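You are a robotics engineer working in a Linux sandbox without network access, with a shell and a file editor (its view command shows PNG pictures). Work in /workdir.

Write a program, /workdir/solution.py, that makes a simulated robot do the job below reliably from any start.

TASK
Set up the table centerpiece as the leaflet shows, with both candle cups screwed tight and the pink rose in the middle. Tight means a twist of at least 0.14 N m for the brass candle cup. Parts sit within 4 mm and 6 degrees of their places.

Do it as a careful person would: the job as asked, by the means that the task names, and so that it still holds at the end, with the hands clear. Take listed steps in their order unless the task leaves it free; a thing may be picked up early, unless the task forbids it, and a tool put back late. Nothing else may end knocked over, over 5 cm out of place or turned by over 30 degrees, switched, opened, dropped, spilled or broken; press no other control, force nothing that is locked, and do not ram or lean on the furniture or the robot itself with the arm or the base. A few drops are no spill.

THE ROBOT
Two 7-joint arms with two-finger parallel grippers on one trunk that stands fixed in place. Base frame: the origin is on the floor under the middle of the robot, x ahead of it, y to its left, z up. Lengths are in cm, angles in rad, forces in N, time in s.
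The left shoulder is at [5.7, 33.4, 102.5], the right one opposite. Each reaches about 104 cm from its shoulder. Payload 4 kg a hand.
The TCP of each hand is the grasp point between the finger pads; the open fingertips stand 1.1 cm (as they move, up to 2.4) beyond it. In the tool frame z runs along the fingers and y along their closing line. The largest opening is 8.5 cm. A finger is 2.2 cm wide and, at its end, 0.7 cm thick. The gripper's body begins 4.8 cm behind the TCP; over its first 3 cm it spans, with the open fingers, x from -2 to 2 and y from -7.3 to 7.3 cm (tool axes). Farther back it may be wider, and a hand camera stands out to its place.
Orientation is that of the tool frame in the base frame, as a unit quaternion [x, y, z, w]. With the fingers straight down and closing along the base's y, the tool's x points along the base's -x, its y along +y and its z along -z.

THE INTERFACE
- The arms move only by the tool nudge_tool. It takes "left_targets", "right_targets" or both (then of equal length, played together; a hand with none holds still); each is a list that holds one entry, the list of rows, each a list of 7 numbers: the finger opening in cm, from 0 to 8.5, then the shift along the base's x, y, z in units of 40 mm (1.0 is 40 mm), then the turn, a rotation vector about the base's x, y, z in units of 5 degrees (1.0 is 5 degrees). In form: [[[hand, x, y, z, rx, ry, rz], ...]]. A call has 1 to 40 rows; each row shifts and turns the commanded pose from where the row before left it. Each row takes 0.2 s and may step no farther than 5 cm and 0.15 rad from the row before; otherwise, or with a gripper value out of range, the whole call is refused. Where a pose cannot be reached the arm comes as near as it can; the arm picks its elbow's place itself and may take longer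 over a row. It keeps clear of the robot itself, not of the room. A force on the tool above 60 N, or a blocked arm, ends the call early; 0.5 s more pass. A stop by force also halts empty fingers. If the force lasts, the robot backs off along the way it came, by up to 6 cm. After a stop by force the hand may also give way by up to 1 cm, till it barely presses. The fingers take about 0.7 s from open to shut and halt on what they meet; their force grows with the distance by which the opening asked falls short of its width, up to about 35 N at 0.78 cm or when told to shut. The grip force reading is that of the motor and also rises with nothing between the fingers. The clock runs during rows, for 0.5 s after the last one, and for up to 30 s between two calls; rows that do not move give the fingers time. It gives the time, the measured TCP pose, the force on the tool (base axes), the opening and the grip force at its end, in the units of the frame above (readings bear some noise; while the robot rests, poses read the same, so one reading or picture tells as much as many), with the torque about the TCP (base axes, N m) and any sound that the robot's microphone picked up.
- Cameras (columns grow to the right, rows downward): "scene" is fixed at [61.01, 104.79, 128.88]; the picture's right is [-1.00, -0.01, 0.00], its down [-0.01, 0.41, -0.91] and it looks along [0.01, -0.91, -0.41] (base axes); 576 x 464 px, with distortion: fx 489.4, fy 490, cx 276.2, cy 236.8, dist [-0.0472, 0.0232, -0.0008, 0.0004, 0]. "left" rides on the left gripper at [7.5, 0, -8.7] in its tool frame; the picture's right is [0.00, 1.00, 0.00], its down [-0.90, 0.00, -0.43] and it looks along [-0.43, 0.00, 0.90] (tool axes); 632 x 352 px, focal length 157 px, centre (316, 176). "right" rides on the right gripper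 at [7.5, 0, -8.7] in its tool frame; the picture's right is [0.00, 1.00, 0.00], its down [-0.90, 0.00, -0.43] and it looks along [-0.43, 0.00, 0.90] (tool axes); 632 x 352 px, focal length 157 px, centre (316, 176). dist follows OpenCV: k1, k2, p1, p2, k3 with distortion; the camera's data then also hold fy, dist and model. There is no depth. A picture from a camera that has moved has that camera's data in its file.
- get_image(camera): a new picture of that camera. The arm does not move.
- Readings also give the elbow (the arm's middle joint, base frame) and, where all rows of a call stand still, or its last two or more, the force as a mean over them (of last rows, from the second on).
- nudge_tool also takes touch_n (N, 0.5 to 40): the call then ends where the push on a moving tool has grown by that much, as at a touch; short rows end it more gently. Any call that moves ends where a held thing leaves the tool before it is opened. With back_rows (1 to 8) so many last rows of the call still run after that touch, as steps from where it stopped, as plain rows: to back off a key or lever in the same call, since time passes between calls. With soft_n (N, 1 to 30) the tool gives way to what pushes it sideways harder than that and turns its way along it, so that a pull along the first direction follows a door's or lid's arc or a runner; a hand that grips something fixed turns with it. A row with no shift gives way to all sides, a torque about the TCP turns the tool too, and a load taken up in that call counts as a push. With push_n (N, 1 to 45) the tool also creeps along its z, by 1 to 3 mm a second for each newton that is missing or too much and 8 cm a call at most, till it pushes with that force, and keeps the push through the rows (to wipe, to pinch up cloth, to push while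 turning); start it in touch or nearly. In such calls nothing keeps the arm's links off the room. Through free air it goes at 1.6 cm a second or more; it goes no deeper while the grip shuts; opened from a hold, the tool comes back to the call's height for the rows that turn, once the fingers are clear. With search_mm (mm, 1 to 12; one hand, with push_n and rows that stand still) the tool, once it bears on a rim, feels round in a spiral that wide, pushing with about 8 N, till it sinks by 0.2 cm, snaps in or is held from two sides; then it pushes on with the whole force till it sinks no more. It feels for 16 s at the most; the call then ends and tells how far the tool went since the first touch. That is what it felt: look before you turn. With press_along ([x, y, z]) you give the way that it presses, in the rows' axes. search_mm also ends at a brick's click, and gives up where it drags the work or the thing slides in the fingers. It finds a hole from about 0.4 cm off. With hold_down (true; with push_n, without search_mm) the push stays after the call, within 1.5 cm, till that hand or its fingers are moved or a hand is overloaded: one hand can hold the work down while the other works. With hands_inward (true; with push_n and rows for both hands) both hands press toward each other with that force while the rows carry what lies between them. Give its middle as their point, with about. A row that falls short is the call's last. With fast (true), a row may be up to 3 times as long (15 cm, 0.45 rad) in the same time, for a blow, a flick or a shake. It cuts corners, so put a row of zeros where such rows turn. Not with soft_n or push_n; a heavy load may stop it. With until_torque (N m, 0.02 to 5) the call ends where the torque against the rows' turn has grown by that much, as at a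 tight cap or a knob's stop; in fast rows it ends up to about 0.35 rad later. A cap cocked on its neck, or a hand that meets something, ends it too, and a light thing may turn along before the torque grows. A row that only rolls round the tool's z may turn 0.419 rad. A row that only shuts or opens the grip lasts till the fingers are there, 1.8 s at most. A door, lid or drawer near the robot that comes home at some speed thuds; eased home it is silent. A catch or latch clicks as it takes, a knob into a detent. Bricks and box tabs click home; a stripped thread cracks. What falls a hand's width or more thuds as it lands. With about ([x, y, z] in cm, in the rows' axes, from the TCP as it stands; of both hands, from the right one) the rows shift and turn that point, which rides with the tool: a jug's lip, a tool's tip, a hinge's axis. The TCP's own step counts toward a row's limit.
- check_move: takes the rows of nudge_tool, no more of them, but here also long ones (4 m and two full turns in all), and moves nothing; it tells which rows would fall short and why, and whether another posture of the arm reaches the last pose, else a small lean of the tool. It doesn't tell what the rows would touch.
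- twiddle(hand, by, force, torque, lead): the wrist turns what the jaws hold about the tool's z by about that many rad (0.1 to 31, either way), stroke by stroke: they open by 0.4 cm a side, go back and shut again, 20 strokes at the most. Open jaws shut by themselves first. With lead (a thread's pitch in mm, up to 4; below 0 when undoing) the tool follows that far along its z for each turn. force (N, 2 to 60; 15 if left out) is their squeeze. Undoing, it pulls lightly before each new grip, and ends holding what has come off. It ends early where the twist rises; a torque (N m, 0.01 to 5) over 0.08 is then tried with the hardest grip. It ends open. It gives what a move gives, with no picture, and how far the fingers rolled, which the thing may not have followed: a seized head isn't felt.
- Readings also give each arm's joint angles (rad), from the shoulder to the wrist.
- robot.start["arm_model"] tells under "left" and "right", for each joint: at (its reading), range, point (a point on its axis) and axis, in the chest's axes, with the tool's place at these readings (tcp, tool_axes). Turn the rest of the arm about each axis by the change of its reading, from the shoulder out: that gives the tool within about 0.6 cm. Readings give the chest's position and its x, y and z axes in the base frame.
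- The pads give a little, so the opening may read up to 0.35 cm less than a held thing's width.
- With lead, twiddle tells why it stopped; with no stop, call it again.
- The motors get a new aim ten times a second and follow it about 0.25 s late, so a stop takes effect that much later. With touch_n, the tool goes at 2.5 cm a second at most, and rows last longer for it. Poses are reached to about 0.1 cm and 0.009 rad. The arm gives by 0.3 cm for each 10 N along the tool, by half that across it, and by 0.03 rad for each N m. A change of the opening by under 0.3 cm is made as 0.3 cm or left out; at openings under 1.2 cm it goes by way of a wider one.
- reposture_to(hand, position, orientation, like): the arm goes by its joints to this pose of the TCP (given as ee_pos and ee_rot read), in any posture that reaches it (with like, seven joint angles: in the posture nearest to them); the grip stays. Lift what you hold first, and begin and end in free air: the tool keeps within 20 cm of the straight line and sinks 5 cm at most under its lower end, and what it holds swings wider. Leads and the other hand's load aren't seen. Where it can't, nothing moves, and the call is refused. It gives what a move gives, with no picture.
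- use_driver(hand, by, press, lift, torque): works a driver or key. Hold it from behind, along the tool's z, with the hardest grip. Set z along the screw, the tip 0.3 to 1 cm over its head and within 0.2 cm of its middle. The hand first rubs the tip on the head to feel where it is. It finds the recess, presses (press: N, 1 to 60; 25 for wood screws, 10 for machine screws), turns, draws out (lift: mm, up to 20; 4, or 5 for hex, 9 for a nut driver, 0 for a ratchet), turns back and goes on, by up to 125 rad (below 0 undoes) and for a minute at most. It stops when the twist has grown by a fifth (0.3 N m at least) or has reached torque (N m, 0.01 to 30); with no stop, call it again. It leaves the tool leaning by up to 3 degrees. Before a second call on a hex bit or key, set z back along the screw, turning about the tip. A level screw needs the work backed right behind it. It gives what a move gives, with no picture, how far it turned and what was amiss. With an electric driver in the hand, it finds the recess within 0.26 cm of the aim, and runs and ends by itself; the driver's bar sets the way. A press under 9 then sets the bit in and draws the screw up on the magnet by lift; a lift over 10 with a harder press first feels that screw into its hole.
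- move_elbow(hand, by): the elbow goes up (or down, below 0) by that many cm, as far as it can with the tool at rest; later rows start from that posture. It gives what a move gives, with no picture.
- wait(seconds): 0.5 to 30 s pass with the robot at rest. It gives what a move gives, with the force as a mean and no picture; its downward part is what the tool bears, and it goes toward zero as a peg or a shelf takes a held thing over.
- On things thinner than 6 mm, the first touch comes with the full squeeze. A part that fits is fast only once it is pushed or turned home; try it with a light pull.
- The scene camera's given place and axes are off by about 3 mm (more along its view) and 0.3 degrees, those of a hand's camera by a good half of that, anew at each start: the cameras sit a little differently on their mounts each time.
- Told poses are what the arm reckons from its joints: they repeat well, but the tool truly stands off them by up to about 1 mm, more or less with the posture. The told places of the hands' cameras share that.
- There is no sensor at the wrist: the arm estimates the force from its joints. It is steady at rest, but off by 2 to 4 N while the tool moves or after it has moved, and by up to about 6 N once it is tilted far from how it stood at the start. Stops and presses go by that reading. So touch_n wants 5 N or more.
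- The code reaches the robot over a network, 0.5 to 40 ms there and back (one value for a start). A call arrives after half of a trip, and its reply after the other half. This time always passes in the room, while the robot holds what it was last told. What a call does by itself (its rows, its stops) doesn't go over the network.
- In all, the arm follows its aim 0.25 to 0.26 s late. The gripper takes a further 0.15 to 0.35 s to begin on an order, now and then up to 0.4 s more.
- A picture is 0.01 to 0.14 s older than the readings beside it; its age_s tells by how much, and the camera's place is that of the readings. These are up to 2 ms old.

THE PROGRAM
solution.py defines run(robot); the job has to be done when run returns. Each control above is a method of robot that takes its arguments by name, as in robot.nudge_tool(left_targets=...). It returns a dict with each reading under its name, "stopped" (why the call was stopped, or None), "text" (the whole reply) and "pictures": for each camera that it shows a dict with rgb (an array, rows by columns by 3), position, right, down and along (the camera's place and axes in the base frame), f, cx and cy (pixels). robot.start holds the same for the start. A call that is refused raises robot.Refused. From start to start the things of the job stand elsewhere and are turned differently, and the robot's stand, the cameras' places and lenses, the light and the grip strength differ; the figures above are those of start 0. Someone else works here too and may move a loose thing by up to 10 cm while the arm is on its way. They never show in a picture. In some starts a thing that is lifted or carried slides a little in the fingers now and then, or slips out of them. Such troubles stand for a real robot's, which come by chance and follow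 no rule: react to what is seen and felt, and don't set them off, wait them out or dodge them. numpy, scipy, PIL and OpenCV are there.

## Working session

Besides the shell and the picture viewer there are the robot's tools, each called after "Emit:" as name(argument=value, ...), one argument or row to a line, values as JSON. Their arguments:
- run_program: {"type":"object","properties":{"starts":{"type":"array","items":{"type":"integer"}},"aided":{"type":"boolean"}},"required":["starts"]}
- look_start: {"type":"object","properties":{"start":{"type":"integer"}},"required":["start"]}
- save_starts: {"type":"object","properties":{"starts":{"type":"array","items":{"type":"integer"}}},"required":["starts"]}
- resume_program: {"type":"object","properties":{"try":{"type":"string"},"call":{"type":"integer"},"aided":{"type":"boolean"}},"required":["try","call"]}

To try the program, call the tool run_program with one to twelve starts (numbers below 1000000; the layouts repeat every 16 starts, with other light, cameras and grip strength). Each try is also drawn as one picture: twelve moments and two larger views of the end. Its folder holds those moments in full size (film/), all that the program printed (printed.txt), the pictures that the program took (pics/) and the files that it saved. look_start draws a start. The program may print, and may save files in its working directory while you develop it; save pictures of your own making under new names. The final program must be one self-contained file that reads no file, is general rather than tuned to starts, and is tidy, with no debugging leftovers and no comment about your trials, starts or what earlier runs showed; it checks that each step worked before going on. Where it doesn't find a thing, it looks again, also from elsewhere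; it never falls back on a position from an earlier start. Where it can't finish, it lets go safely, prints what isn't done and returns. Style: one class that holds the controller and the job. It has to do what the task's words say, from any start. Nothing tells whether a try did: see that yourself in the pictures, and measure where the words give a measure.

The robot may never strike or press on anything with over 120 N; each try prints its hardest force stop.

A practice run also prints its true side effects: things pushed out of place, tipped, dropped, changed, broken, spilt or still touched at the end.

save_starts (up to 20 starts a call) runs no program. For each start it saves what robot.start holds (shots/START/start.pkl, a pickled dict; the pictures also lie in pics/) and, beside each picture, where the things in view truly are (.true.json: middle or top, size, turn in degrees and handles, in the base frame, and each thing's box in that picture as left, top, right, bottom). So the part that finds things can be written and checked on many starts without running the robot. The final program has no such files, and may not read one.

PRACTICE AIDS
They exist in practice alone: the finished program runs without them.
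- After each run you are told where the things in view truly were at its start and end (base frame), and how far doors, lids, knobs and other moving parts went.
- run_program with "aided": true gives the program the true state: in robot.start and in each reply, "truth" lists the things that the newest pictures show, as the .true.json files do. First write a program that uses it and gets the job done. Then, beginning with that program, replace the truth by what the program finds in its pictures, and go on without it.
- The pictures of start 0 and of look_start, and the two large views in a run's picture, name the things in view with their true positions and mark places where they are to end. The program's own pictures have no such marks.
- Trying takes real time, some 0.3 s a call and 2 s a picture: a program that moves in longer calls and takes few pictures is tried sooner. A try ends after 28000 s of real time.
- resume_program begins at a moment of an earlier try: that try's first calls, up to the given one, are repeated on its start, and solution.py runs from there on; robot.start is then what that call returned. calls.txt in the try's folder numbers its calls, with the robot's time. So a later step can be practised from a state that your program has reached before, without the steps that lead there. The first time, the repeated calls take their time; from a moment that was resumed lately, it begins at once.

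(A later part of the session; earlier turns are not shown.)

```bash
cd /workdir && sed -n 420,470p src/b_vision.py; sed -n 1,420p src/c_job.py
```

```text
    for view in views:
        if view.camera in cameras:
            changes[len(things) + cameras.index(view.camera)] = np.concatenate(
                difference(np.eye(4), np.linalg.inv(view.told) @ view.pose))
    holds = [np.linalg.inv(frame) @ thing.pose for thing, (frame, _) in zip(things, slacks)]
    for reach in reaches:
        normal, pull = np.diag(1 / spreads ** 2), -changes.ravel() / spreads ** 2
        for i, thing in enumerate(things):
            others = [solid for owner, solid in solids if owner is not thing]
            thing.matched = thing.shown = 0.0
            for view in views:
                found = edges(view, thing, others, reach)
                points, offsets = found[:, :3], found[:, 5]
                rays = local(view.pose, points)
                across = found[:, 3:5] * np.diag(view.lens)[:2] / rays[:, 2:]
                slope = np.column_stack([across, -(across * rays[:, :2]).sum(-1) / rays[:, Z]]) @ view.pose[:3, :3].T
                movers = [(i, nudged(slacks[i][0], changes[i]), 1)]
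                if view.camera in cameras:
                    movers.append((len(things) + cameras.index(view.camera), view.pose, -1))
                rates = np.zeros((len(points), len(changes), 6))
                for k, frame, sign in movers:
                    rates[:, k] = sign * np.hstack([slope @ frame[:3, :3],
                                                    np.cross(points - frame[:3, 3], slope) @ frame[:3, :3]])
                rates = rates.reshape(len(points), changes.size)
                weights = 0.5 * found[:, 6] / (1 + (offsets / (0.4 * reach)) ** 2) ** 2
                normal += rates.T @ (weights[:, None] * rates)
                pull += rates.T @ (weights * offsets)
                thing.matched += found[:, 6] @ (np.abs(offsets) < 1.2)
                thing.shown += len(points)
        changes += np.linalg.solve(normal, pull).reshape(-1, 6)
        doubts = np.sqrt(np.diag(np.linalg.inv(normal))).reshape(-1, 6)
        for thing, (frame, _), hold, change, doubt in zip(things, slacks, holds, changes, doubts):
            thing.pose, thing.doubt = nudged(frame, change) @ hold, doubt
            thing.support = thing.matched / max(thing.shown, 1)
        corrections = {camera: nudged(np.eye(4), change) for camera, change in zip(cameras, changes[len(things):])}
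        for view in views:
            if view.camera in corrections:
                view.pose = view.told @ corrections[view.camera]
    return corrections


def refine_from(thing, starts, views, solids, slack):
    """Refines a thing from each of several poses, and keeps the result that lies on the most edges."""
    results = []
    for thing.pose in starts:
        refine([thing], views, solids, [slack], (6, 4, 3, 2))
        results.append((thing.matched, thing.support, thing.pose))
    thing.matched, thing.support, thing.pose = max(results, key=lambda result: result[0])


# ---------------------------------------------------------------- ways to hold and to mount the parts

# For each kind, in the leaflet's order: its places along the base; the heights over the table of its foot when it
# first meets its seat, below which it counts as in, and when it is home; the opening that clears it; the openings
# read while it is held; how far off it has to look in the fingers for the pictures to be believed; and how far
# aside it is tried when it lands on the rim.
STEPS = {
    "cup": Record(places=STUDS, entry=4.5, sunk=4.25, home=BOARD, opening=4.8, widths=(2.5, 3.4), play=0.45, miss=0.35),
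    "tube": Record(places=HOLES, entry=BOARD, sunk=2.6, home=1.2, opening=4, widths=(1.7, 2.5), play=0.3, miss=0.2),
    "candle": Record(places=STUDS, entry=7.3, sunk=6.4, home=5.1, opening=3.8, widths=(1.1, 2.4), play=0.18, miss=0.2),
    "rose": Record(places=HOLES, entry=10.0, sunk=6.5, home=1.8, opening=3, widths=(0.12, 0.9), play=0, miss=0.4),
}
HOLDS = {"cup": "candle", "tube": "rose"}
THREAD_TURNS, THREAD_DEPTH = 3.0, 0.4
TIGHT = 0.22
# How a rose is leant toward the rim of its tube before it is let go, and the most that it may lean there (degrees).
SET_LEAN, MOST_LEAN = 2.6, 5.3


def grasps(kind):
    """Ways to hold a part: the tool's pose in the part's frame, a cost, and the arc of a screwing stroke.

    The pads meet the part's axis at a height, with the fingertips a bite beyond it and the tool at a lean to it.
    """
    if kind == "cup":
        strokes = ((0, 180, 0), (0, 90, 1), (15, 120, 0.5), (15, 60, 1.5), (28, 90, 1.2), (28, 60, 1.8),
                   (28, 30, 3.2), (40, 60, 2.5), (48, 30, 4), (62, 30, 7), (76, 30, 9))
        ways = [(1.6 + 0.9 * np.cos(np.radians(lean)) + 1.1 * np.sin(np.radians(lean)), lean, 0.9, cost, arc)
                for lean, arc, cost in strokes]
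    elif kind == "tube":
        ways = [(6.8, 15, 1.2, 0, 0), (6.8, 30, 1.2, 0.3, 0), (6.8, 45, 1.2, 0.6, 0), (6.8, 62, 1.2, 0.6, 0),
                (7.0, 76, 1.2, 1, 0), (7.0, 76, 0.55, 3, 0), (7.3, 88, 0.75, 2, 0)]
    elif kind == "candle":
        ways = [(11, 28, 1.2, 1, 0), (9.5, 45, 1.2, 0.3, 0), (8.5, 60, 1.2, 0, 0), (8.5, 74, 1.2, 0.2, 0),
                (10.5, 82, 0.9, 1.2, 0), (8, 87, 0.6, 2.5, 0)]
    else:
        ways = [(height, lean, bite, a + b + c, 0)
                for height, a in ((12, 0), (12.8, 0.8), (10.5, 0.8), (8.5, 4), (6.8, 6))
                for lean, b in ((72, 0.6), (84, 0), (94, 0.5), (102, 1.5)) for bite, c in ((0.9, 0), (0.5, 1.5))]
    tip = fingertip(np.mean(STEPS[kind].widths))
    return [Record(tool=shift(z=height) @ aim(0, np.radians(lean)) @ turn(Z, roll) @ shift(z=bite - tip),
                   cost=cost + (0.7 if roll else 0), arc=np.radians(arc))
            for height, lean, bite, cost, arc in ways for roll in ((0, np.pi) if lean else (0,))]


def part_balls(kind):
    """Balls that cover a part, in its own frame."""
    balls = []
    for radius, low, high in PARTS[kind].drums:
        if high - low < radius:
            balls += [(*point, 0.3) for point in ring(radius - 0.3, (low + high) / 2, 20)]
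        else:
            inset = min(radius, (high - low) / 2)
            count = int((high - low - 2 * inset) / max(radius, 0.6)) + 2
            balls += [(0, 0, z, radius) for z in np.linspace(low + inset, high - inset, count)]
    return np.array(balls)


def tool_gaps(poses, balls, solids):
    """The least gap to the solids or the table of balls that ride on each pose."""
    cover = carried(poses, balls)
    return np.minimum(clearance(cover, solids), (cover[..., Z] - cover[..., 3]).min(-1) - TABLE)


def look_pose(x, y, azimuth, lean, height=31.0):
    return shift(x, y, TABLE + height) @ aim(np.radians(azimuth), np.radians(lean))


REST = {"left": look_pose(42, 50, 5, 15, 33), "right": look_pose(42, -30, 15, 12, 33)}
SURVEY = {"right": ((46, -20, 17, 28), (60, -22, 10, 22), (58, -4, 20, 25), (44, -2, -25, 20), (42, -24, 30, 14)),
          "left": ((50, 38, 0, 28), (43, 20, -45, 18), (58, 26, -45, 28), (68, 8, -20, 22), (80, 22, -15, 28),
                   (88, 38, 0, 35), (78, 48, -20, 35), (64, 48, -45, 32))}
# The robot's own mast and shoulder plate, and the side of the room that the elbows keep out of.
KEEP_OUT = [block(shift(-5, 0, 100), (12, 12, 100)), block(shift(0, 0, 60), (17, 48, 16)),
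            block(shift(50, -98, 100), (100, 50, 100))]
MOUNT_SPREADS = {"left": np.repeat([0.2, 0.003], 3), "right": np.repeat([0.2, 0.003], 3),
                 "scene": np.array([0.3, 0.3, 0.6, 0.006, 0.006, 0.006])}
AZIMUTHS = np.radians(np.arange(0, 360, 12))
MOST_SETBACKS, MOST_RESETS = 14, 5


class Centerpiece:
    """Finds the parts, plans and drives both arms, and mounts one part after the other.

    A step that goes wrong raises RuntimeError; the table is then looked over again and the work goes on.
    """

    def __init__(self, robot):
        self.robot, self.state = robot, robot.start
        self.opening = {hand: min(self.state[hand + "_width"], 8.5) for hand in HANDS}
        self.corrections, self.calibrated = {camera: np.eye(4) for camera in MOUNT_SPREADS}, False
        self.furnishings, self.loose, self.mounted = [], [], {}
        self.held, self.table = None, block(shift(70, 15, TABLE - 2.5), (60, 80, 2.5))
        self.surveys = self.streak = 0
        self.resets = dict.fromkeys(HOLES, 0)
        self.random = np.random.default_rng(0)

    # ------------------------------------------------------------ readings and plain moves

    def tcp(self, hand):
        return pose_of(self.state, hand)

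    def joints(self, hand):
        return np.array(self.state[hand + "_joint angles"])

    def holds(self, hand):
        return self.held is not None and self.held.hand == hand

    def call(self, control, **arguments):
        """Runs one of the robot's controls and checks that a held part is still held."""
        self.state = getattr(self.robot, control)(**arguments)
        if self.held:
            hand, part = self.held.hand, self.held.part
            part.pose = self.tcp(hand) @ self.held.hold
            if self.state[hand + "_width"] < STEPS[part.kind].widths[0]:
                self.held = None
                raise RuntimeError(f"the {part.kind} slipped out of the fingers")

    def move(self, hand, keys, stride=3.0, sweep=0.11, **guards):
        """Goes through key poses in straight lines; tells whether one of the guards ended the move."""
        for stops in (list(keys), [keys[-1]]):
            path = through([self.tcp(hand)] + stops, stride, sweep)
            steps, vectors = difference(path[:-1], path[1:])
            rows = np.column_stack([np.full(len(steps), self.opening[hand]), steps / 4, np.degrees(vectors) / 5])
            for batch in np.array_split(rows, (len(rows) + 39) // 40):
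                self.call("nudge_tool", **{hand + "_targets": [batch.tolist()]}, **guards)
                if self.state["stopped"] and guards:
                    return True
                if self.state["stopped"]:
                    raise RuntimeError(f"the {hand} arm was stopped: {self.state['stopped']}")
            step, vector = difference(self.tcp(hand), keys[-1])
            if length(step) < 0.7 and length(vector) < 0.07:
                return False
        raise RuntimeError(f"the {hand} arm fell short")

    def grip(self, hand, opening):
        self.opening[hand] = float(opening)
        self.call("nudge_tool", **{hand + "_targets": [[[float(opening), 0, 0, 0, 0, 0, 0]] * 2]})

    # ------------------------------------------------------------ what is where

    @property
    def base(self):
        return self.furnishings[0]

    def place_of(self, kind, spot):
        return self.base.pose @ shift(spot, 0, STEPS[kind].home)

    def standing(self):
        """All things but the one in a hand."""
        return self.furnishings + self.loose + list(self.mounted.values())

    def occluders(self):
        return [(thing, solid) for thing in self.standing() for solid in solids_of(thing)]

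    def obstacles(self, ignore=()):
        solids = [solid for thing, solid in self.occluders() if not any(thing is other for other in ignore)]
        return KEEP_OUT + (solids or [block(shift(70, 15, TABLE), (40, 60, 22))])

    def tool_balls(self, hand):
        """Balls that cover a hand as it is now, with what it holds."""
        balls = hand_balls(self.state[hand + "_width"])
        if self.holds(hand):
            balls = np.concatenate([balls, carried(self.held.hold, part_balls(self.held.part.kind))])
        return balls

    # ------------------------------------------------------------ planning

    @staticmethod
    def strain(hand, track, path, solids, margin=1.0):
        """How awkward joint tracks are; infinite where one falls short, nears a limit or closes in on a solid."""
        frames = forward(hand, track)
        links = link_balls(frames)
        rooms = joint_room(track)
        gaps = np.minimum(clearance(links, solids), (links[..., Z] - links[..., 3]).min(-1) - TABLE)
        room, gap, jump = rooms.min(-1), gaps.min(-1), np.abs(np.diff(track, axis=-2)).max((-1, -2))
        sound = ((length(frames[7][..., :3, 3] - path[..., :3, 3]).max(-1) < 0.2) & (jump < 0.45)
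                 & (room > np.minimum(0.13, rooms[..., 0] - 0.02))
                 & (gap > (margin if margin > 1 else np.minimum(margin, gaps[..., 0] - 0.3))))
        cost = (3 * ramp(room, 0.5, 0.13) + ramp(gap, 6, 1) + 2 * ramp(jump, 0.2, 0.45)
                + 0.25 * np.abs(track[..., [2, 4]]).max(-2).sum(-1))
        return np.where(sound, cost, np.inf)

    def routes(self, hand, keys, groups, opening, solids, costs=0.0, margin=0.25, keep=4):
        """The cheapest route of each group, out of candidates given as stacks of key poses."""
        keys = np.stack(np.broadcast_arrays(*keys))
        balls = hand_balls(opening)
        # Setbacks in a row shuffle the costs, so that other routes get their turn.
        costs = costs + 1.5 * max(self.streak - 1, 0) * self.random.random(groups.shape)
        reach = length(wrist_offset(hand, keys))
        chosen = np.flatnonzero((reach.max(0) < REACH) & (reach.min(0) > 28) & np.isfinite(costs))
        for key in keys:
            cover = carried(key[chosen], balls)
            clear = (cover[..., Z] - cover[..., 3]).min(-1) > TABLE - 3
            clear[clear] = clearance(cover[clear], [self.table]) > 0.2
            clear[clear] = clearance(cover[clear], solids) > margin
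            chosen = chosen[clear]
        if not len(chosen):
            return {}
        gap = clearance(carried(through(keys[:, chosen], 2.5, 0.25), balls), solids).min(-1)
        offset, work = wrist_offset(hand, keys[0, chosen]), keys[0, chosen]
        facing = (unit(offset[:, :2]) * (work[:, :2, X] + work[:, :2, Z])).sum(-1)
        costs = costs[chosen] + 4 * ramp(gap, margin + 1.5, margin) ** 2 + 0.4 * (1 - facing) + ramp(
            reach.max(0)[chosen], REACH - 3, REACH)
        order = [i for i in np.argsort(costs) if gap[i] > margin]
        order = [i for group in np.unique(groups) for i in [i for i in order if groups[chosen[i]] == group][:keep]]
        if not order:
            return {}
        chosen, costs = chosen[order], costs[order]
        paths = through(keys[:, chosen], 2.5, 0.12)
        postures = np.stack([inverse(hand, paths[:, 0], swivel, flip)
                             for swivel in (-0.5, 0, 0.5, 1.0) for flip in (1, -1)], 1)
        which, how = np.nonzero(joint_room(postures) > 0.2)
        if not len(which):
            return {}
        tracks = follow(hand, postures[which, how], paths[which])
        totals = costs[which] + self.strain(hand, tracks, paths[which], solids, margin=1.5)
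        best = {}
        for k in np.argsort(totals):
            i = chosen[which[k]]
            if np.isfinite(totals[k]) and groups[i] not in best:
                best[groups[i]] = Record(hand=hand, index=i, cost=totals[k], keys=keys[:, i], path=paths[which[k]],
                                         track=tracks[k], opening=opening)
        return best

    @staticmethod
    def hovering(hand, pose):
        """A route of a single pose, with the elbow on top."""
        return Record(hand=hand, path=pose[None], track=follow(hand, inverse(hand, pose, 0.0, 1), pose[None]))

    def around(self, hand, ignore=()):
        """The obstacles for one arm while the other rests."""
        other = OTHER[hand]
        return self.obstacles(ignore) + arm_solids(other, self.hovering(other, REST[other]).track[0])

    def pick_routes(self, hand, part, ways, ignore=()):
        """For each way to hold a part, the best route: look, look closer, grasp, lift."""
        others = [solid for thing in self.loose + self.furnishings[3:] for solid in solids_of(thing)
                  if not any(thing is other for other in (part, *ignore))]
        rise = shift(z=np.arange(0.4, 9, 0.4)) @ part.pose
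        if clearance(carried(rise, part_balls(part.kind)), others).min() < -0.3:
            return {}
        turns = turn(Z, AZIMUTHS)
        grasp = (part.pose @ turns @ np.array([way.tool for way in ways])[:, None]).reshape(-1, 4, 4)
        near = grasp @ shift(z=-6)
        groups = np.repeat(np.arange(len(ways)), len(turns))
        opening = STEPS[part.kind].opening
        crowded = clearance(carried(grasp, hand_balls(opening)), solids_of(part)) < 0.15
        return self.routes(hand, [shift(z=7) @ near, near, grasp, shift(z=9) @ grasp], groups, opening,
                           self.around(hand, (part, *ignore)), np.where(crowded, np.inf, 0))

    def set_routes(self, hand, kind, ways, target, spot, ignore=()):
        """For each way to hold a part, the best route to a place: above, home, (stroke,) back, up."""
        step = STEPS[kind]
        rise = 4.0 if spot is None else step.entry - step.home + 2.5
        others = [solid for thing in self.loose for solid in solids_of(thing)
                  if not any(thing is other for other in ignore)]
        if clearance(carried(shift(z=np.arange(0, rise + 4)) @ target, part_balls(kind)), others).min() < 0.4:
            return {}
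        turns = turn(Z, AZIMUTHS)
        tools = np.array([way.tool for way in ways])[:, None]
        home = (target @ turns @ tools).reshape(-1, 4, 4)
        above = shift(z=rise + 4) @ home
        if spot is not None:
            home = shift(z=np.repeat([self.short_of_home(kind, way.tool) for way in ways], len(turns))) @ home
        keys = [above, home]
        if kind == "cup" and spot is not None:
            arcs = np.array([way.arc for way in ways])[:, None]
            keys += [(target @ turn(Z, AZIMUTHS - share * arcs) @ tools).reshape(-1, 4, 4) for share in (0.5, 1, 0.5, 0)]
        back = home @ shift(z=-6)
        routes = self.routes(hand, keys + [back, shift(z=5) @ back], np.repeat(np.arange(len(ways)), len(turns)),
                             step.opening, self.around(hand, ignore))
        for group, route in routes.items():
            route.spot, route.target, route.arc = spot, target, ways[group].arc
        return routes

    @staticmethod
    def short_of_home(kind, tool):
        """How far a rose that is held low on its stem has to slide by itself, as the fingers stay over the tube."""
        pads = place(tool, np.array([[0, 0, 1.5]]))[0, Z]
        return max(10.2 - pads, 0) if kind == "rose" else 0.0

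    def open_spots(self, part):
        spots = [spot for spot in STEPS[part.kind].places if (part.kind, spot) not in self.mounted]
        return [spot for spot in spots if part.kind != "rose" or part.pink == (spot == 0)]

    def plans(self, parts, targets, ignore=()):
        """The best grasp and routes for each part, hand and target; a target is a pose and its spot on the base."""
        kind, found = parts[0].kind, []
        ways = grasps(kind)
        for hand in HANDS:
            picks = [self.pick_routes(hand, part, ways, ignore) for part in parts]
            usable = sorted({group for routes in picks for group in routes})
            for target, spot in targets if usable else ():
                leaving = parts if len(parts) == 1 else []
                sets = self.set_routes(hand, kind, [ways[i] for i in usable], target, spot, (*ignore, *leaving))
                for part, routes in zip(parts, picks):
                    options = [(routes[i].cost + sets[k].cost + ways[i].cost, i, k) for k, i in enumerate(usable)
                               if i in routes and k in sets and (spot is None or spot in self.open_spots(part))]
                    if options:
                        cost, i, k = min(options)
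                        found.append(Record(part=part, cost=cost, way=ways[i], pick=routes[i], set=sets[k]))
        return sorted(found, key=lambda plan: plan.cost)

    def free_places(self, part):
        """Poses in which a part could wait on a bare patch of the table, the roomiest first."""
        points = place(self.base.pose, grid(np.arange(-24, 46, 3), np.arange(-18, 19, 2), [0]))
        poses = shift(*points.T)
        if part.kind == "rose":
            lying = turn(Z, np.radians(np.arange(0, 360, 15))) @ shift(-9, 0, 0.3) @ turn(Y, np.radians(83.5))
            poses = (poses[:, None] @ self.base.pose @ shift(*-self.base.pose[:3, 3] @ self.base.pose[:3, :3])
                     @ lying).reshape(-1, 4, 4)
        balls = carried(poses, part_balls(part.kind)[::-3])
        room = np.minimum(clearance(balls, self.obstacles([part])), 7)
        overhang = (np.abs(local(self.table.pose, balls[..., :3])) - self.table.half)[..., :2].max((-1, -2))
        middles = balls[..., :2].mean(-2)
        costs = np.where((overhang < -3) & (room > 1.8), length(middles - [55, 10]) / 15 - room, np.inf)
        found = []
        while len(found) < 10 and np.isfinite(costs.min()):
            k = costs.argmin()
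            found.append((poses[k], None))
            costs[(length(middles - middles[k]) < 7) & (poses[:, :3, Z] @ poses[k, :3, Z] > 0.7)] = np.inf
        return found

    def choose(self, kind):
        """The next part to move and how: to its place on the base, or else out of the way or into better reach."""
        parts = [part for part in self.loose if part.kind == kind and self.open_spots(part)]
        if not parts:
            raise RuntimeError(f"no {kind} is in sight")
        spots = sorted({spot for part in parts for spot in self.open_spots(part)})
        targets = [(self.place_of(kind, spot), spot) for spot in spots]
        plans = self.plans(parts, targets)
        if plans:
            # The part whose best plan is the most awkward goes first, while there is the most room.
            best = [next(plan for plan in plans if plan.part is part) for part in parts
                    if any(plan.part is part for plan in plans)]
            part = max(best, key=lambda plan: plan.cost).part
            return min((plan for plan in plans if plan.part is part),
                       key=lambda plan: plan.cost - 0.05 * plan.set.target[X, 3])
        ends = np.array([part.pose[:3, 3] for part in parts] + [target[:3, 3] for target, _ in targets])

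        def remoteness(thing):
            return min(distance(solid, ends).min() for solid in solids_of(thing))

        others = sorted((thing for thing in self.loose if thing.kind != kind), key=remoteness)[:3]
        for thing in itertools.chain((other for other in others if self.plans(parts, targets, [other])), parts, others):
            plans = self.plans([thing], self.free_places(thing))
            if plans:
                return plans[0]
        raise RuntimeError(f"no {kind} can be brought to its place")

    # ------------------------------------------------------------ travelling

    @staticmethod
    def passable(path, balls, solids, margin):
        """Whether the tool keeps a margin along a path, or at least gains room from both of its ends on."""
        gaps = tool_gaps(path, balls, solids)
        run = np.concatenate([[0], np.cumsum(length(np.diff(path[:, :3, 3], axis=0)))])
        needed = np.minimum(gaps[0] + 0.1 * (run - 4).clip(0), gaps[-1] + 0.1 * (run[-1] - run - 4).clip(0)) - 0.2
        return (gaps > np.minimum(needed, margin)).all()

    def straight_way(self, route, solids):
        """Key poses that lead up, across and down to a route and leave the arm in a good posture for it, or None."""
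        hand, goal = route.hand, route.path[0]
        here, onward = self.tcp(hand), np.concatenate([route.path[:1], route.path])
        planned = self.strain(hand, np.concatenate([route.track[:1], route.track]), onward, solids)
        for level in max(here[Z, 3], goal[Z, 3]) + np.array([0, 4, 8, 13, 19, 26]):
            keys = [raised(hand, here, level), raised(hand, goal, level), goal]
            path = through([here] + keys)
            if self.passable(path, self.tool_balls(hand), solids, 2.5):
                track = follow(hand, self.joints(hand), path)
                if (np.isfinite(self.strain(hand, track, path, solids))
                        and self.strain(hand, follow(hand, track[-1], onward), onward, solids) < planned + 0.6):
                    return keys
        return None

    def ladder(self, hand, joints, solids):
        """The postures well clear of everything that lifting the tool straight up leads to, each with the rise."""
        pose, balls, found = forward(hand, joints)[7], self.tool_balls(hand), []
        for rise in (0, 5, 10, 16, 24):
            path = through([pose, raised(hand, pose, pose[Z, 3] + rise)])
            track = follow(hand, joints, path)
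            if (tool_gaps(path[-1], balls, solids) > 4 and self.passable(path, balls, solids, 2.5)
                    and np.isfinite(self.strain(hand, track, path, solids))):
                found.append((rise, track[-1]))
        return found

    def swinging_way(self, route, solids):
        """Postures to swing through, from one above the hand to one above the start of a route, or None."""
        hand = route.hand
        pairs = sorted(itertools.product(self.ladder(hand, self.joints(hand), solids),
                                         self.ladder(hand, route.track[0], solids)),
                       key=lambda pair: pair[0][0] + pair[1][0])
        if not pairs:
            return None
        for spread in (0, 0.2, 0.4, 0.6, 0.9):
            chosen = np.arange(40 if spread else len(pairs)) % len(pairs)
            starts, ends = (np.array([pairs[i][side][1] for i in chosen]) for side in (0, 1))
            middles = (starts + ends) / 2 + self.random.normal(0, spread, starts.shape)
            tracks = np.concatenate([np.linspace(starts, middles, 25, axis=1), np.linspace(middles, ends, 25, axis=1)], 1)
            paths = forward(hand, tracks)[7]
            gaps = tool_gaps(paths, self.tool_balls(hand), solids).min(-1)
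            costs = self.strain(hand, tracks, paths, solids) + 0.05 * chosen + 3 * ramp(gaps, 9, 3.5)
            best = np.where(gaps > 3.5, costs, np.inf).argmin()
            if gaps[best] > 3.5 and np.isfinite(costs[best]):
                return [starts[best]] + [middles[best]] * bool(spread) + [ends[best]]
        return None

    def swing(self, hand, start, end):
        """Turns the joints evenly from one posture to another, in pieces small enough for the controller."""
        span, pose = np.abs(end - start).max(), forward(hand, end)[7]
        if span < 0.7:
            try:
                self.call("reposture_to", hand=hand, position=pose[:3, 3].tolist(), like=end.tolist(),
                          orientation=Rotation.from_matrix(pose[:3, :3]).as_quat().tolist())
                if self.state["stopped"]:
                    raise RuntimeError(f"the {hand} arm was stopped: {self.state['stopped']}")
                return
```

```bash
cd /workdir && sed -n 420,900p src/c_job.py
```

```text
                return
            except self.robot.Refused:
                if span < 0.1:
                    raise
        self.swing(hand, start, (start + end) / 2)
        self.swing(hand, (start + end) / 2, end)

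    def go(self, route):
        """Brings a hand to the start of a route if there is a clear way; tells whether there was one."""
        hand = route.hand
        solids = self.obstacles() + arm_solids(OTHER[hand], self.joints(OTHER[hand]))
        keys = self.straight_way(route, solids)
        if not keys:
            postures = self.swinging_way(route, solids)
            if not postures:
                return False
            self.move(hand, [forward(hand, postures[0])[7]])
            for start, end in zip(postures, postures[1:]):
                self.swing(hand, start, end)
        self.move(hand, keys or [route.path[0]])
        return True

    def travel(self, route):
        """Brings a hand to the start of a route, if need be by way of an easy posture high over the table."""
        easy = self.hovering(route.hand, look_pose(50, 24 * SIDE[route.hand], 0, 25, 42))
        if not (self.go(route) or (self.go(easy) and self.go(route))):
            raise RuntimeError(f"the {route.hand} arm has no clear way")

    def rest(self, hand):
        """Takes a hand out of the way, and first the other one if that bars it."""
        route = self.hovering(hand, shift(z=6 * self.holds(hand)) @ REST[hand])
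        if length(self.tcp(hand)[:3, 3] - route.path[0, :3, 3]) > 1 and not self.go(route):
            self.go(self.hovering(OTHER[hand], shift(z=6 * self.holds(OTHER[hand])) @ REST[OTHER[hand]]))
            self.travel(route)

    # ------------------------------------------------------------ looking

    def view(self, camera):
        picture = self.robot.get_image(camera=camera)["pictures"][camera]
        balls = [arm_balls(hand, self.joints(hand), hand_balls(self.state[hand + "_width"])) for hand in HANDS]
        return make_view(camera, picture, np.concatenate(balls), self.corrections[camera])

    def tour(self):
        """Pictures of the whole table from both hands; each later tour stands a little elsewhere and lower."""
        views = []
        aside = (0, 0) if not self.surveys else 4 * np.array([np.cos(2.4 * self.surveys), np.sin(2.4 * self.surveys)])
        for hand in ("right", "left"):
            self.rest(OTHER[hand])
            for x, y, azimuth, lean in SURVEY[hand]:
                heights = np.array([25, 28, 31, 36, 42] if self.surveys else [31, 31])
                poses = np.array([look_pose(x + aside[0], y + aside[1], azimuth, lean, height) for height in heights])
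                solids = self.around(hand)
                gaps = clearance(carried(poses, self.tool_balls(hand)), solids)
                routes = self.routes(hand, [poses, poses], np.zeros(len(poses), int), 8.5, solids,
                                     np.where(gaps > 3, heights / 10, np.inf))
                if routes:
                    self.travel(routes[0])
                    self.call("wait", seconds=0.5)
                    views.append(self.view(hand))
        self.rest("left")
        self.surveys += 1
        return views + [self.view("scene")]

    @staticmethod
    def slack(thing, spread=1.0):
        """How far a thing at rest may be off: boards and upright parts only slide, others may also tilt."""
        if thing.kind not in PARTS:
            return thing.pose, np.array([spread, spread, 0.02, 1e-4, 1e-4, spread / 15])
        middle, head = middle_of(thing), thing.pose @ shift(z=ROSE_HEAD)
        if abs(thing.pose[Z, Z]) < 0.995:
            if thing.kind == "rose" and head[Z, 3] < TABLE + HEAD_RADIUS + 0.2:
                return shift(*head[:3, 3]), spread * np.array([1, 1, 0.005, 0.1, 0.1, 0.1])
            return middle, spread * np.array([1, 1, 1, 0.1, 0.1, 1e-4])
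        tilt = 0.02 if thing.kind == "rose" else 0.003
        return middle, np.array([spread, spread, 0.03, tilt, tilt, 1e-4])

    def stand(self, part):
        """Gives an upright part, or the head of a lying rose, the height of what it rests on."""
        head = (part.pose @ shift(z=ROSE_HEAD))[:3, 3]
        if part.pose[Z, Z] > 0.995:
            ground = np.append(part.pose[:2, 3], TABLE + 1)
            sunk = [distance(solids_of(board)[0], ground) < 0 for board in self.furnishings[:3]]
            floor = {"rose": 0.6, "cup": BOARD}.get(part.kind, 1.2)
            if not (sunk[0] and part.kind != "cup"):
                part.pose[Z, 3] = TABLE + floor * any(sunk)
        elif part.pose[Z, Z] < -0.995:
            part.pose[Z, 3] = TABLE + PARTS[part.kind].drums[-1][2]
        elif part.kind == "rose" and head[Z] < TABLE + HEAD_RADIUS + 1.3:
            head[Z] = TABLE + HEAD_RADIUS
            part.pose = along(head, head - middle_of(part)[:3, 3]) @ shift(z=-ROSE_HEAD)

    def find_boards(self, views):
        """Finds the furnishings; of a board's known place and a new one, that which fits the edges better wins."""
        found = find_furnishings(views)
        if self.furnishings:
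            if found[0].pose[:3, X] @ self.base.pose[:3, X] < 0:
                found[0].pose = found[0].pose @ turn(Z, np.pi)
            boards, others = self.furnishings[:3] + found[:3], [p for p in self.occluders() if p[0].kind not in BOARDS]
            for board in boards:
                refine([board], views, others, [self.slack(board, 2)], (6, 4, 3, 2))
            boards.sort(key=lambda board: -board.support)
            racks = [board for board in boards if board.kind == "rack"]
            second = next(rack for rack in racks if length(rack.pose[:3, 3] - racks[0].pose[:3, 3]) > 14)
            found = [next(board for board in boards if board.kind == "base"), racks[0], second,
                     max(found[3], self.furnishings[3], key=lambda leaflet: min(leaflet.score, 0.4))]
        if min(thing.score for thing in found) < 0.25:
            raise RuntimeError("the base, a rack or the leaflet is not in sight")
        self.furnishings = found

    def survey(self):
        """Looks the table over and finds all things anew; tells whether every part is accounted for."""
        views = self.tour()
        self.find_boards(views)
        self.loose, boards = [], self.furnishings[:3]
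        spreads = {camera: spread / (3 if self.calibrated else 1) for camera, spread in MOUNT_SPREADS.items()}
        refine(boards, views, [pair for pair in self.occluders() if pair[0].kind not in PARTS],
               [self.slack(board, 2) for board in boards], (6, 4, 3, 2, 2), spreads)
        self.table = find_table(views, [solids_of(board)[0] for board in boards])
        for (kind, spot), part in self.mounted.items():
            part.pose = self.place_of(kind, spot)
        for kind, spot in reversed(list(self.mounted)):
            if (HOLDS.get(kind), spot) not in self.mounted and not self.sits(kind, spot, views):
                del self.mounted[kind, spot]
        for kind, step in STEPS.items():
            wanted = len(step.places) - sum(thing.kind == kind for thing in self.standing())
            wanted -= self.held is not None and self.held.part.kind == kind
            self.loose += self.find(kind, wanted, views) if wanted else []
        corrections = refine(boards + self.loose, views, self.occluders(),
                             [self.slack(thing) for thing in boards + self.loose], (3, 2, 2), spreads)
        if not self.calibrated:
            self.corrections, self.calibrated = corrections, True
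        count = len(self.loose) + len(self.mounted) + (self.held is not None)
        return count == sum(len(step.places) for step in STEPS.values())

    def find(self, kind, wanted, views):
        """Up to a number of loose parts of one kind that the pictures bear out."""
        solids = [solid for thing, solid in self.occluders() if thing.kind not in PARTS or thing.kind == kind]
        found = []
        for part in find_parts(views, kind, wanted + 1, solids + [block(shift(z=-0.6) @ self.table.pose, self.table.half)]):
            self.stand(part)
            refine([part], views, self.occluders(), [self.slack(part)], (4, 3, 2, 2))
            if len(found) < wanted:
                self.orient(part, views)
            twin = any(distance(solids_of(other)[0], middle_of(part)[:3, 3]) < 0.7 for other in found)
            if part.score > 0.3 and part.support > 0.35 and part.score + part.support > 0.9 and not twin:
                part.pink = kind == "rose" and seen_share(views, "pink", head_points(part.pose)) > 0.25
                found.append(part)
        return sorted(found, key=lambda part: -part.score)[:wanted]

    def orient(self, part, views):
        """Settles which way round a fallen part lies."""
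        middle = middle_of(part)
        if part.kind == "cup" and part.support < 0.6:
            tips = grid(AZIMUTHS[::2], np.radians(CUP_TIPS), [0])
            starts = middle @ turn(Z, tips[:, 0]) @ turn(Y, tips[:, 1]) @ np.linalg.inv(middle) @ part.pose
            slack = (middle, np.array([1, 1, 1, 0.1, 0.1, 0.1]))
            refine_from(part, [part.pose, *starts], views, self.occluders(), slack)
        elif part.kind in ("tube", "candle") and part.pose[Z, Z] < 0.9:
            reverse = part.pose @ shift(z=PARTS[part.kind].drums[0][2]) @ turn(Y, np.pi)
            if part.kind == "candle":
                slides = shift(z=np.arange(-3, 3.1, 1.5))
                refine_from(part, [*part.pose @ slides, *reverse @ slides], views, self.occluders(), self.slack(part))
            elif end_shade(views, reverse) > end_shade(views, part.pose):
                part.pose = reverse

    def sits(self, kind, spot, views):
        """Whether the pictures show a mounted part in its seat; a rose that leans too far counts as loose again."""
        part, home = self.mounted[kind, spot], self.place_of(kind, spot)
        rim = shift(z=STEPS[kind].entry - STEPS[kind].home)
        leans = spin(ring(0.075, 0, 6)) if kind == "rose" else np.eye(4)[None]
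        slack = (home @ rim, np.array([0.5, 0.5, 0.2, 0.1, 0.1, 1e-4]))
        refine_from(part, home @ leans, views, self.occluders(), slack)
        offset = np.linalg.inv(home @ rim) @ part.pose @ rim
        lean = np.degrees(np.arccos(min(offset[Z, Z], 1)))
        seated = part.support > 0.25 and length(offset[:3, 3]) < 1.0 and lean < 10
        if seated and kind == "rose" and lean > MOST_LEAN and self.resets[spot] < MOST_RESETS:
            self.resets[spot] += 1
            self.loose.append(self.mounted.pop((kind, spot)))
        else:
            part.pose = home
        return seated

    def sight(self, part, hand):
        """Corrects where a loose part lies on the table, from a hand's close picture and the scene's."""
        before = part.pose
        slack = (shift(*middle_of(part)[:3, 3]), np.array([0.3, 0.3, 0.03, 0.002, 0.002, 0.03]))
        refine([part], [self.view(hand), self.view("scene")], self.occluders(), [slack], (6, 4, 3, 2))
        if part.support < 0.35:
            part.pose = before
            raise RuntimeError(f"the {part.kind} is no longer where it was")

    def watch(self, route):
        """Sends the free hand to where its camera sees a held part and its place from the side; tells if it did."""
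        hand = OTHER[route.hand]
        kind = self.held.part.kind
        target = route.target[:3, 3] + [0, 0, STEPS[kind].entry - STEPS[kind].home + 4]
        options = grid(AZIMUTHS, np.radians([45, 60, 75]), (15, 21, 28, 38))
        poses = shift(*target) @ aim(options[:, 0], options[:, 1]) @ shift(z=-options[:, 2])
        lenses = place(poses, np.array([[7.5, 0, -8.7]]))
        sight = target + (lenses - target) * np.linspace(0.1, 0.9, 24)[:, None]
        tool = carried(shift(z=-4) @ route.path[0], hand_balls(self.state[route.hand + "_width"]))
        hidden = (length(sight[:, :, None] - tool[:, :3]) < tool[:, 3] + 0.5).any((1, 2))
        for thing, solid in self.occluders():
            hidden |= distance(solid, sight).min(-1) < 0.3
        sideways = np.abs(unit(lenses[:, 0] - target) @ route.path[0, :3, Y])
        solids = self.obstacles() + [solid for joints in route.track[::5] for solid in arm_solids(route.hand, joints)]
        found = self.routes(hand, [poses, poses], np.arange(len(poses)) // 12, self.opening[hand], solids,
                            options[:, 2] / 10 + 3 * (1 - sideways) + 4 * hidden, margin=5)
        return any(self.go(post) for post in sorted(found.values(), key=lambda post: post.cost))

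    def gauge(self, cameras, with_base=False):
        """Measures how the held part sits in the fingers; tells whether its foot is not where it was thought to be."""
        hand, part = self.held.hand, self.held.part
        views = [self.view(camera) for camera in cameras]
        spreads = {camera: np.repeat([0.1, 0.001], 3) for camera in cameras if camera != hand}
        pads, assumed = self.tcp(hand) @ shift(z=1.3), part.pose
        slack = (pads, np.array([0.5, 0.04, 0.5, 0.008, 0.15, 0.008]))
        slacks = [slack, self.slack(self.base, 0.1 if with_base else 0.005)]
        refine([part, self.base], views, self.occluders(), slacks, (8, 6, 4, 3, 2, 2), spreads)
        if self.base.support < 0.3:
            raise RuntimeError("the base is no longer where it was")

        def retry(starts):
            held = np.linalg.inv(starts)[:, Z] @ pads[:, 3] < PARTS[part.kind].drums[0][2] + 0.3
            refine_from(part, [part.pose, *starts[held]], views, self.occluders(), slack)

        if part.support < 0.5:
            slides = grid((-1.5, 0), (-0.8, 0, 0.8), np.radians(np.arange(-21, 22, 7)))
            moves = pads @ shift(z=slides[:, 1]) @ turn(Y, slides[:, 2]) @ np.linalg.inv(pads)
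            retry(moves @ assumed @ shift(z=slides[:, 0]))
        # A slide along the part shows only at its ends, so that several are tried.
        retry(part.pose @ shift(z=np.arange(-4, 0, 0.8)))
        part.seen = part.pose
        ends = place(np.linalg.inv(assumed) @ part.pose, grid([0], [0], (0, PARTS[part.kind].drums[-1][2])))
        # The fingers' own centring is truer than the pictures, but for a slide along the part or a clear tilt.
        if length(ends[:, :2]).max() < STEPS[part.kind].play:
            part.pose = assumed @ shift(z=ends[0, Z])
        self.held.hold = np.linalg.inv(self.tcp(hand)) @ part.pose
        return length(part.pose[:2, 3] - assumed[:2, 3]) > 0.2 or abs(ends[0, Z]) > 0.4

    # ------------------------------------------------------------ the steps of the job

    def prepare(self, route):
        """Brings an empty hand to the start of a route, opened as that needs, with the other one out of the way."""
        self.rest(OTHER[route.hand])
        if abs(self.opening[route.hand] - route.opening) > 0.1:
            self.grip(route.hand, route.opening)
        self.travel(route)

    def pick(self, plan):
        route, part = plan.pick, plan.part
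        hand, step = route.hand, STEPS[part.kind]
        self.prepare(route)
        tool = np.linalg.inv(part.pose) @ route.keys[2]
        self.sight(part, hand)
        self.move(hand, [part.pose @ tool @ shift(z=-6)], stride=2)
        self.sight(part, hand)
        grasp = part.pose @ tool
        self.move(hand, [grasp @ shift(z=-4.5)], stride=1)
        if self.move(hand, [grasp], stride=0.5, touch_n=9) and length(self.tcp(hand)[:3, 3] - grasp[:3, 3]) > 0.3:
            self.move(hand, [grasp @ shift(z=-6)], stride=1.5)
            raise RuntimeError(f"the fingers met something on their way to the {part.kind}")
        self.grip(hand, 0)
        if not step.widths[0] < self.state[hand + "_width"] < step.widths[1]:
            self.grip(hand, step.opening)
            self.move(hand, [grasp @ shift(z=-6)], stride=1.5)
            raise RuntimeError(f"the fingers did not close on the {part.kind}")
        self.loose = [other for other in self.loose if other is not part]
        # The jaws have centred the part between them.
        hold = np.linalg.inv(self.tcp(hand)) @ part.pose
        axis = hold[:3, Z] * [1, 0, 1]
        hold[:3, :3] = spin(np.cross(hold[:3, Z], unit(axis)))[:3, :3] @ hold[:3, :3]
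        hold[:3, 3] = (np.linalg.inv(self.tcp(hand)) @ grasp @ np.linalg.inv(tool))[:3, 3] * [1, 0, 1]
        self.held = Record(hand=hand, part=part, hold=hold, failures=0, aside=plan.set.spot is None)
        self.move(hand, [shift(z=4) @ self.tcp(hand)], stride=0.8)
        self.move(hand, [shift(z=9) @ grasp], stride=1.5)

    def route_for_held(self, wish=None):
        """The best route for the held part as it sits now: to the base, or else to a bare patch of the table."""
        hand, part = self.held.hand, self.held.part
        tool = np.linalg.inv(self.held.hold)
        arcs = (180, 120, 90, 60, 30) if part.kind == "cup" else (0,)
        ways = [Record(tool=tool, arc=np.radians(arc), cost=120 / max(arc, 1)) for arc in arcs]
        spots = [] if self.held.aside or self.held.failures > 1 else self.open_spots(part)
        wished = [] if wish is None else [(wish.target if wish.spot is None else self.place_of(part.kind, wish.spot),
                                           wish.spot)]
        for targets in (wished, [(self.place_of(part.kind, spot), spot) for spot in spots], None):
            found = [(route.cost + ways[group].cost, route)
                     for target, spot in (self.free_places(part) if targets is None else targets)
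                     for group, route in self.set_routes(hand, part.kind, ways, target, spot).items()]
            if found:
                return min(found, key=lambda pair: pair[0])[1]
        raise RuntimeError(f"there is no place within reach for the held {part.kind}")

    def tool_over(self, target, like):
        """The tool pose, close to another, that puts the held part in a target pose whatever its own turn."""
        pose = like @ self.held.hold
        tilt = np.cross(pose[:3, Z], target[:3, Z])
        pose = spin(unit(tilt) * np.arctan2(length(tilt), pose[:3, Z] @ target[:3, Z])) @ pose
        pose[:3, 3] = target[:3, 3]
        return pose @ np.linalg.inv(self.held.hold)

    def let_go(self, hand, part):
        self.held = None
        self.grip(hand, STEPS[part.kind].opening)
        back = self.tcp(hand) @ shift(z=-6)
        self.move(hand, [back], stride=1.2)
        self.move(hand, [shift(z=5) @ back])

    def put_aside(self, route):
        hand, part = self.held.hand, self.held.part
        self.travel(route)
        self.move(hand, [self.tool_over(shift(z=2) @ route.target, route.keys[1])], stride=1, touch_n=8)
        self.move(hand, [self.tool_over(shift(z=-0.05) @ route.target, route.keys[1])], stride=0.2, touch_n=5)
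        self.let_go(hand, part)
        self.loose.append(part)
        self.sight(part, hand)

    def insert(self, route, cameras):
        """Lowers the held part into its seat, trying round about where it lands on the rim."""
        hand, part = self.held.hand, self.held.part
        kind, step = part.kind, STEPS[part.kind]
        ahead = unit(route.keys[1][:3, Z] * [1, 1, 0])

        def over(height, aside=(0, 0, 0), lean=0.0):
            seat = shift(*aside) @ self.base.pose @ shift(route.spot, 0, height)
            return self.tool_over(along(seat[:3, 3], np.tan(np.radians(lean)) * ahead + [0, 0, 1]), route.keys[1])

        self.gauge(cameras, with_base=True)
        self.move(hand, [over(step.entry + 3)], stride=1, touch_n=9)
        for aside in [np.zeros(3), np.zeros(3), *ring(step.miss, 0, 6)[[0, 3, 1, 4, 2, 5]]]:
            for _ in range(3):
                self.move(hand, [over(step.entry + 1.2, aside)], stride=0.6, touch_n=9)
                if not self.gauge(cameras):
                    break
            if kind == "cup":
                # The drop onto the thread is too small to be seen, so the stud's top is felt first, beside the bore.
                beside = 0.75 * unit(route.keys[1][:3, Y] * [1, 1, 0])
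                self.move(hand, [over(step.entry + 0.7, beside), over(step.entry - 1, beside)], stride=0.15, touch_n=9)
                error = part.pose[Z, 3] - self.base.pose[Z, 3] - step.entry
                self.held.hold = np.linalg.inv(self.tcp(hand)) @ shift(z=-error) @ part.pose
                self.move(hand, [over(step.entry + 0.5, beside)], stride=0.4)
            self.move(hand, [over(step.entry + 0.5, aside)], stride=0.4, touch_n=9)
            if kind != "rose":
                self.move(hand, [over(step.home - 0.6, aside)], stride=0.15, touch_n=9 if kind == "cup" else 7)
            else:
                # A rose that topples onto the rim kicks its foot aside, so it is leant toward the rim beforehand.
                depth = step.home + self.short_of_home(kind, np.linalg.inv(self.held.hold))
                keys = [over(step.entry - 1, aside), over(depth + 2), over(depth + 0.7, 0.05 * ahead, SET_LEAN)]
                if not self.move(hand, keys, stride=0.3, touch_n=6):
                    self.move(hand, [over(depth + 0.1, 0.05 * ahead, SET_LEAN)], stride=0.1, touch_n=6)
            height = part.pose[Z, 3] - self.base.pose[Z, 3]
            if height < step.sunk:
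                return
            self.move(hand, [shift(z=step.entry + 2 - height) @ self.tcp(hand)], stride=0.5)
        self.held.failures += 1
        self.move(hand, [over(step.entry + 6)], stride=1)
        raise RuntimeError(f"the {kind} does not go into its place")

    def mount(self, route):
        hand, part = self.held.hand, self.held.part
        self.travel(route)
        cameras = [hand, "scene"] + ([OTHER[hand]] if self.watch(route) else [])
        self.insert(route, cameras)
        self.held, self.mounted[part.kind, route.spot] = None, part
        part.turns, part.done = 0.0, part.kind != "cup"
        try:
            if not part.done:
                self.screw(hand, part, route.arc)
        finally:
            self.let_go(hand, part)
        if not self.sits(part.kind, route.spot, [self.view(camera) for camera in cameras]):
            raise RuntimeError(f"the {part.kind} was not seen in its place")

    def screw(self, hand, cup, arc):
        """Turns a cup down its stud stroke by stroke, till it resists ever harder twists at the thread's end."""
        start, axis, first = self.tcp(hand), cup.pose[:3, 3], cup.turns

        def angle():
            change = self.tcp(hand)[:3, :3] @ start[:3, :3].T
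            return arc / 2 + wrap(np.arctan2(change[X, Y], change[X, X]) - arc / 2)

        def stroke(end, **guards):
            begin = angle()
            angles = np.linspace(begin, end, int(abs(end - begin) / 0.105) + 2)[1:]
            turns = cup.turns + (angles - begin).clip(0) / (2 * np.pi)
            drop = THREAD_DEPTH * (ramp(turns, 0, THREAD_TURNS) - ramp(first, 0, THREAD_TURNS))
            poses = shift(*axis) @ shift(z=-drop) @ turn(Z, -angles) @ shift(*-axis) @ start
            stopped = self.move(hand, poses, sweep=0.14, **guards)
            cup.turns += max(angle() - begin, 0) / (2 * np.pi)
            return stopped

        stops = 0
        for _ in range(int(4 * np.pi * THREAD_TURNS / arc) + 30):
            seating = cup.turns + (arc - angle()) / (2 * np.pi) > THREAD_TURNS - 0.1
            stops = stops + 1 if stroke(arc, until_torque=TIGHT + 0.05 * stops if seating else 0.6) else 0
            # A cup at the thread's end may also slip in the fingers, at a twist that is tight all the same.
            if stops >= (3 if cup.turns > THREAD_TURNS - 0.1 else 6) or cup.turns > THREAD_TURNS + 1.5:
                cup.done = True
                return
            if angle() > arc - 0.15:
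                self.grip(hand, STEPS["cup"].opening - 0.6)
                stroke(0)
                self.grip(hand, 0)
        raise RuntimeError("the cup does not turn down its stud")

    def tighten(self, spot):
        """Takes a new hold of a cup that sits on its stud, and goes on screwing it down."""
        cup, ways = self.mounted["cup", spot], grasps("cup")
        found = [(route.cost + ways[group].cost, route) for hand in HANDS
                 for group, route in self.set_routes(hand, "cup", ways, cup.pose, spot, [cup]).items()]
        if not found:
            raise RuntimeError("the cup on its stud is out of reach")
        route = min(found, key=lambda pair: pair[0])[1]
        self.prepare(route)
        self.move(route.hand, [route.keys[1]], stride=0.5, touch_n=9)
        try:
            self.grip(route.hand, 0)
            self.screw(route.hand, cup, route.arc)
        finally:
            self.let_go(route.hand, cup)

    def missing(self):
        """The places that are not done yet, in the leaflet's order."""
        done = [key for key, part in self.mounted.items() if part.done]
        return [(kind, spot) for kind, step in STEPS.items() for spot in step.places if (kind, spot) not in done]

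    def advance(self):
        """Moves one part."""
        wish = None
        if not self.held:
            kind, spot = self.missing()[0]
            if (kind, spot) in self.mounted:
                self.tighten(spot)
                return
            plan = self.choose(kind)
            self.pick(plan)
            wish = plan.set
        self.rest(OTHER[self.held.hand])
        route = self.route_for_held(wish)
        if route.spot is None:
            self.put_aside(route)
        else:
            self.mount(route)

    def give_up(self):
        """Sets down what a hand still holds on a bare patch of the table, and draws both hands back."""
        for _ in range(3):
            with suppress(RuntimeError, self.robot.Refused):
                if self.held:
                    self.held.aside = True
                    self.put_aside(self.route_for_held())
        for hand in HANDS:
            with suppress(RuntimeError, self.robot.Refused):
                self.rest(hand)
        left = ", ".join(f"the {kind} at {spot:+.1f} cm" for kind, spot in self.missing())
        print(f"Not done, counted from the middle of the base: {left or 'the last check'}.")
        if self.held:
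            print(f"The {self.held.hand} hand still holds a {self.held.part.kind}, for want of a safe place for it.")

    def work(self):
        """Mounts part after part, and looks the table over at first, after each setback and at the end."""
        setbacks, known = 0, False
        while setbacks < MOST_SETBACKS:
            try:
                if not known and not self.survey():
                    self.survey()
                if not self.missing():
                    print("The centerpiece is set up.")
                    return
                self.advance()
                known, self.streak = bool(self.missing()), 0
            except (RuntimeError, self.robot.Refused) as trouble:
                print(f"Setback: {trouble}.")
                setbacks, known, self.streak = setbacks + 1, False, self.streak + 1
        self.give_up()


def run(robot):
    Centerpiece(robot).work()
```

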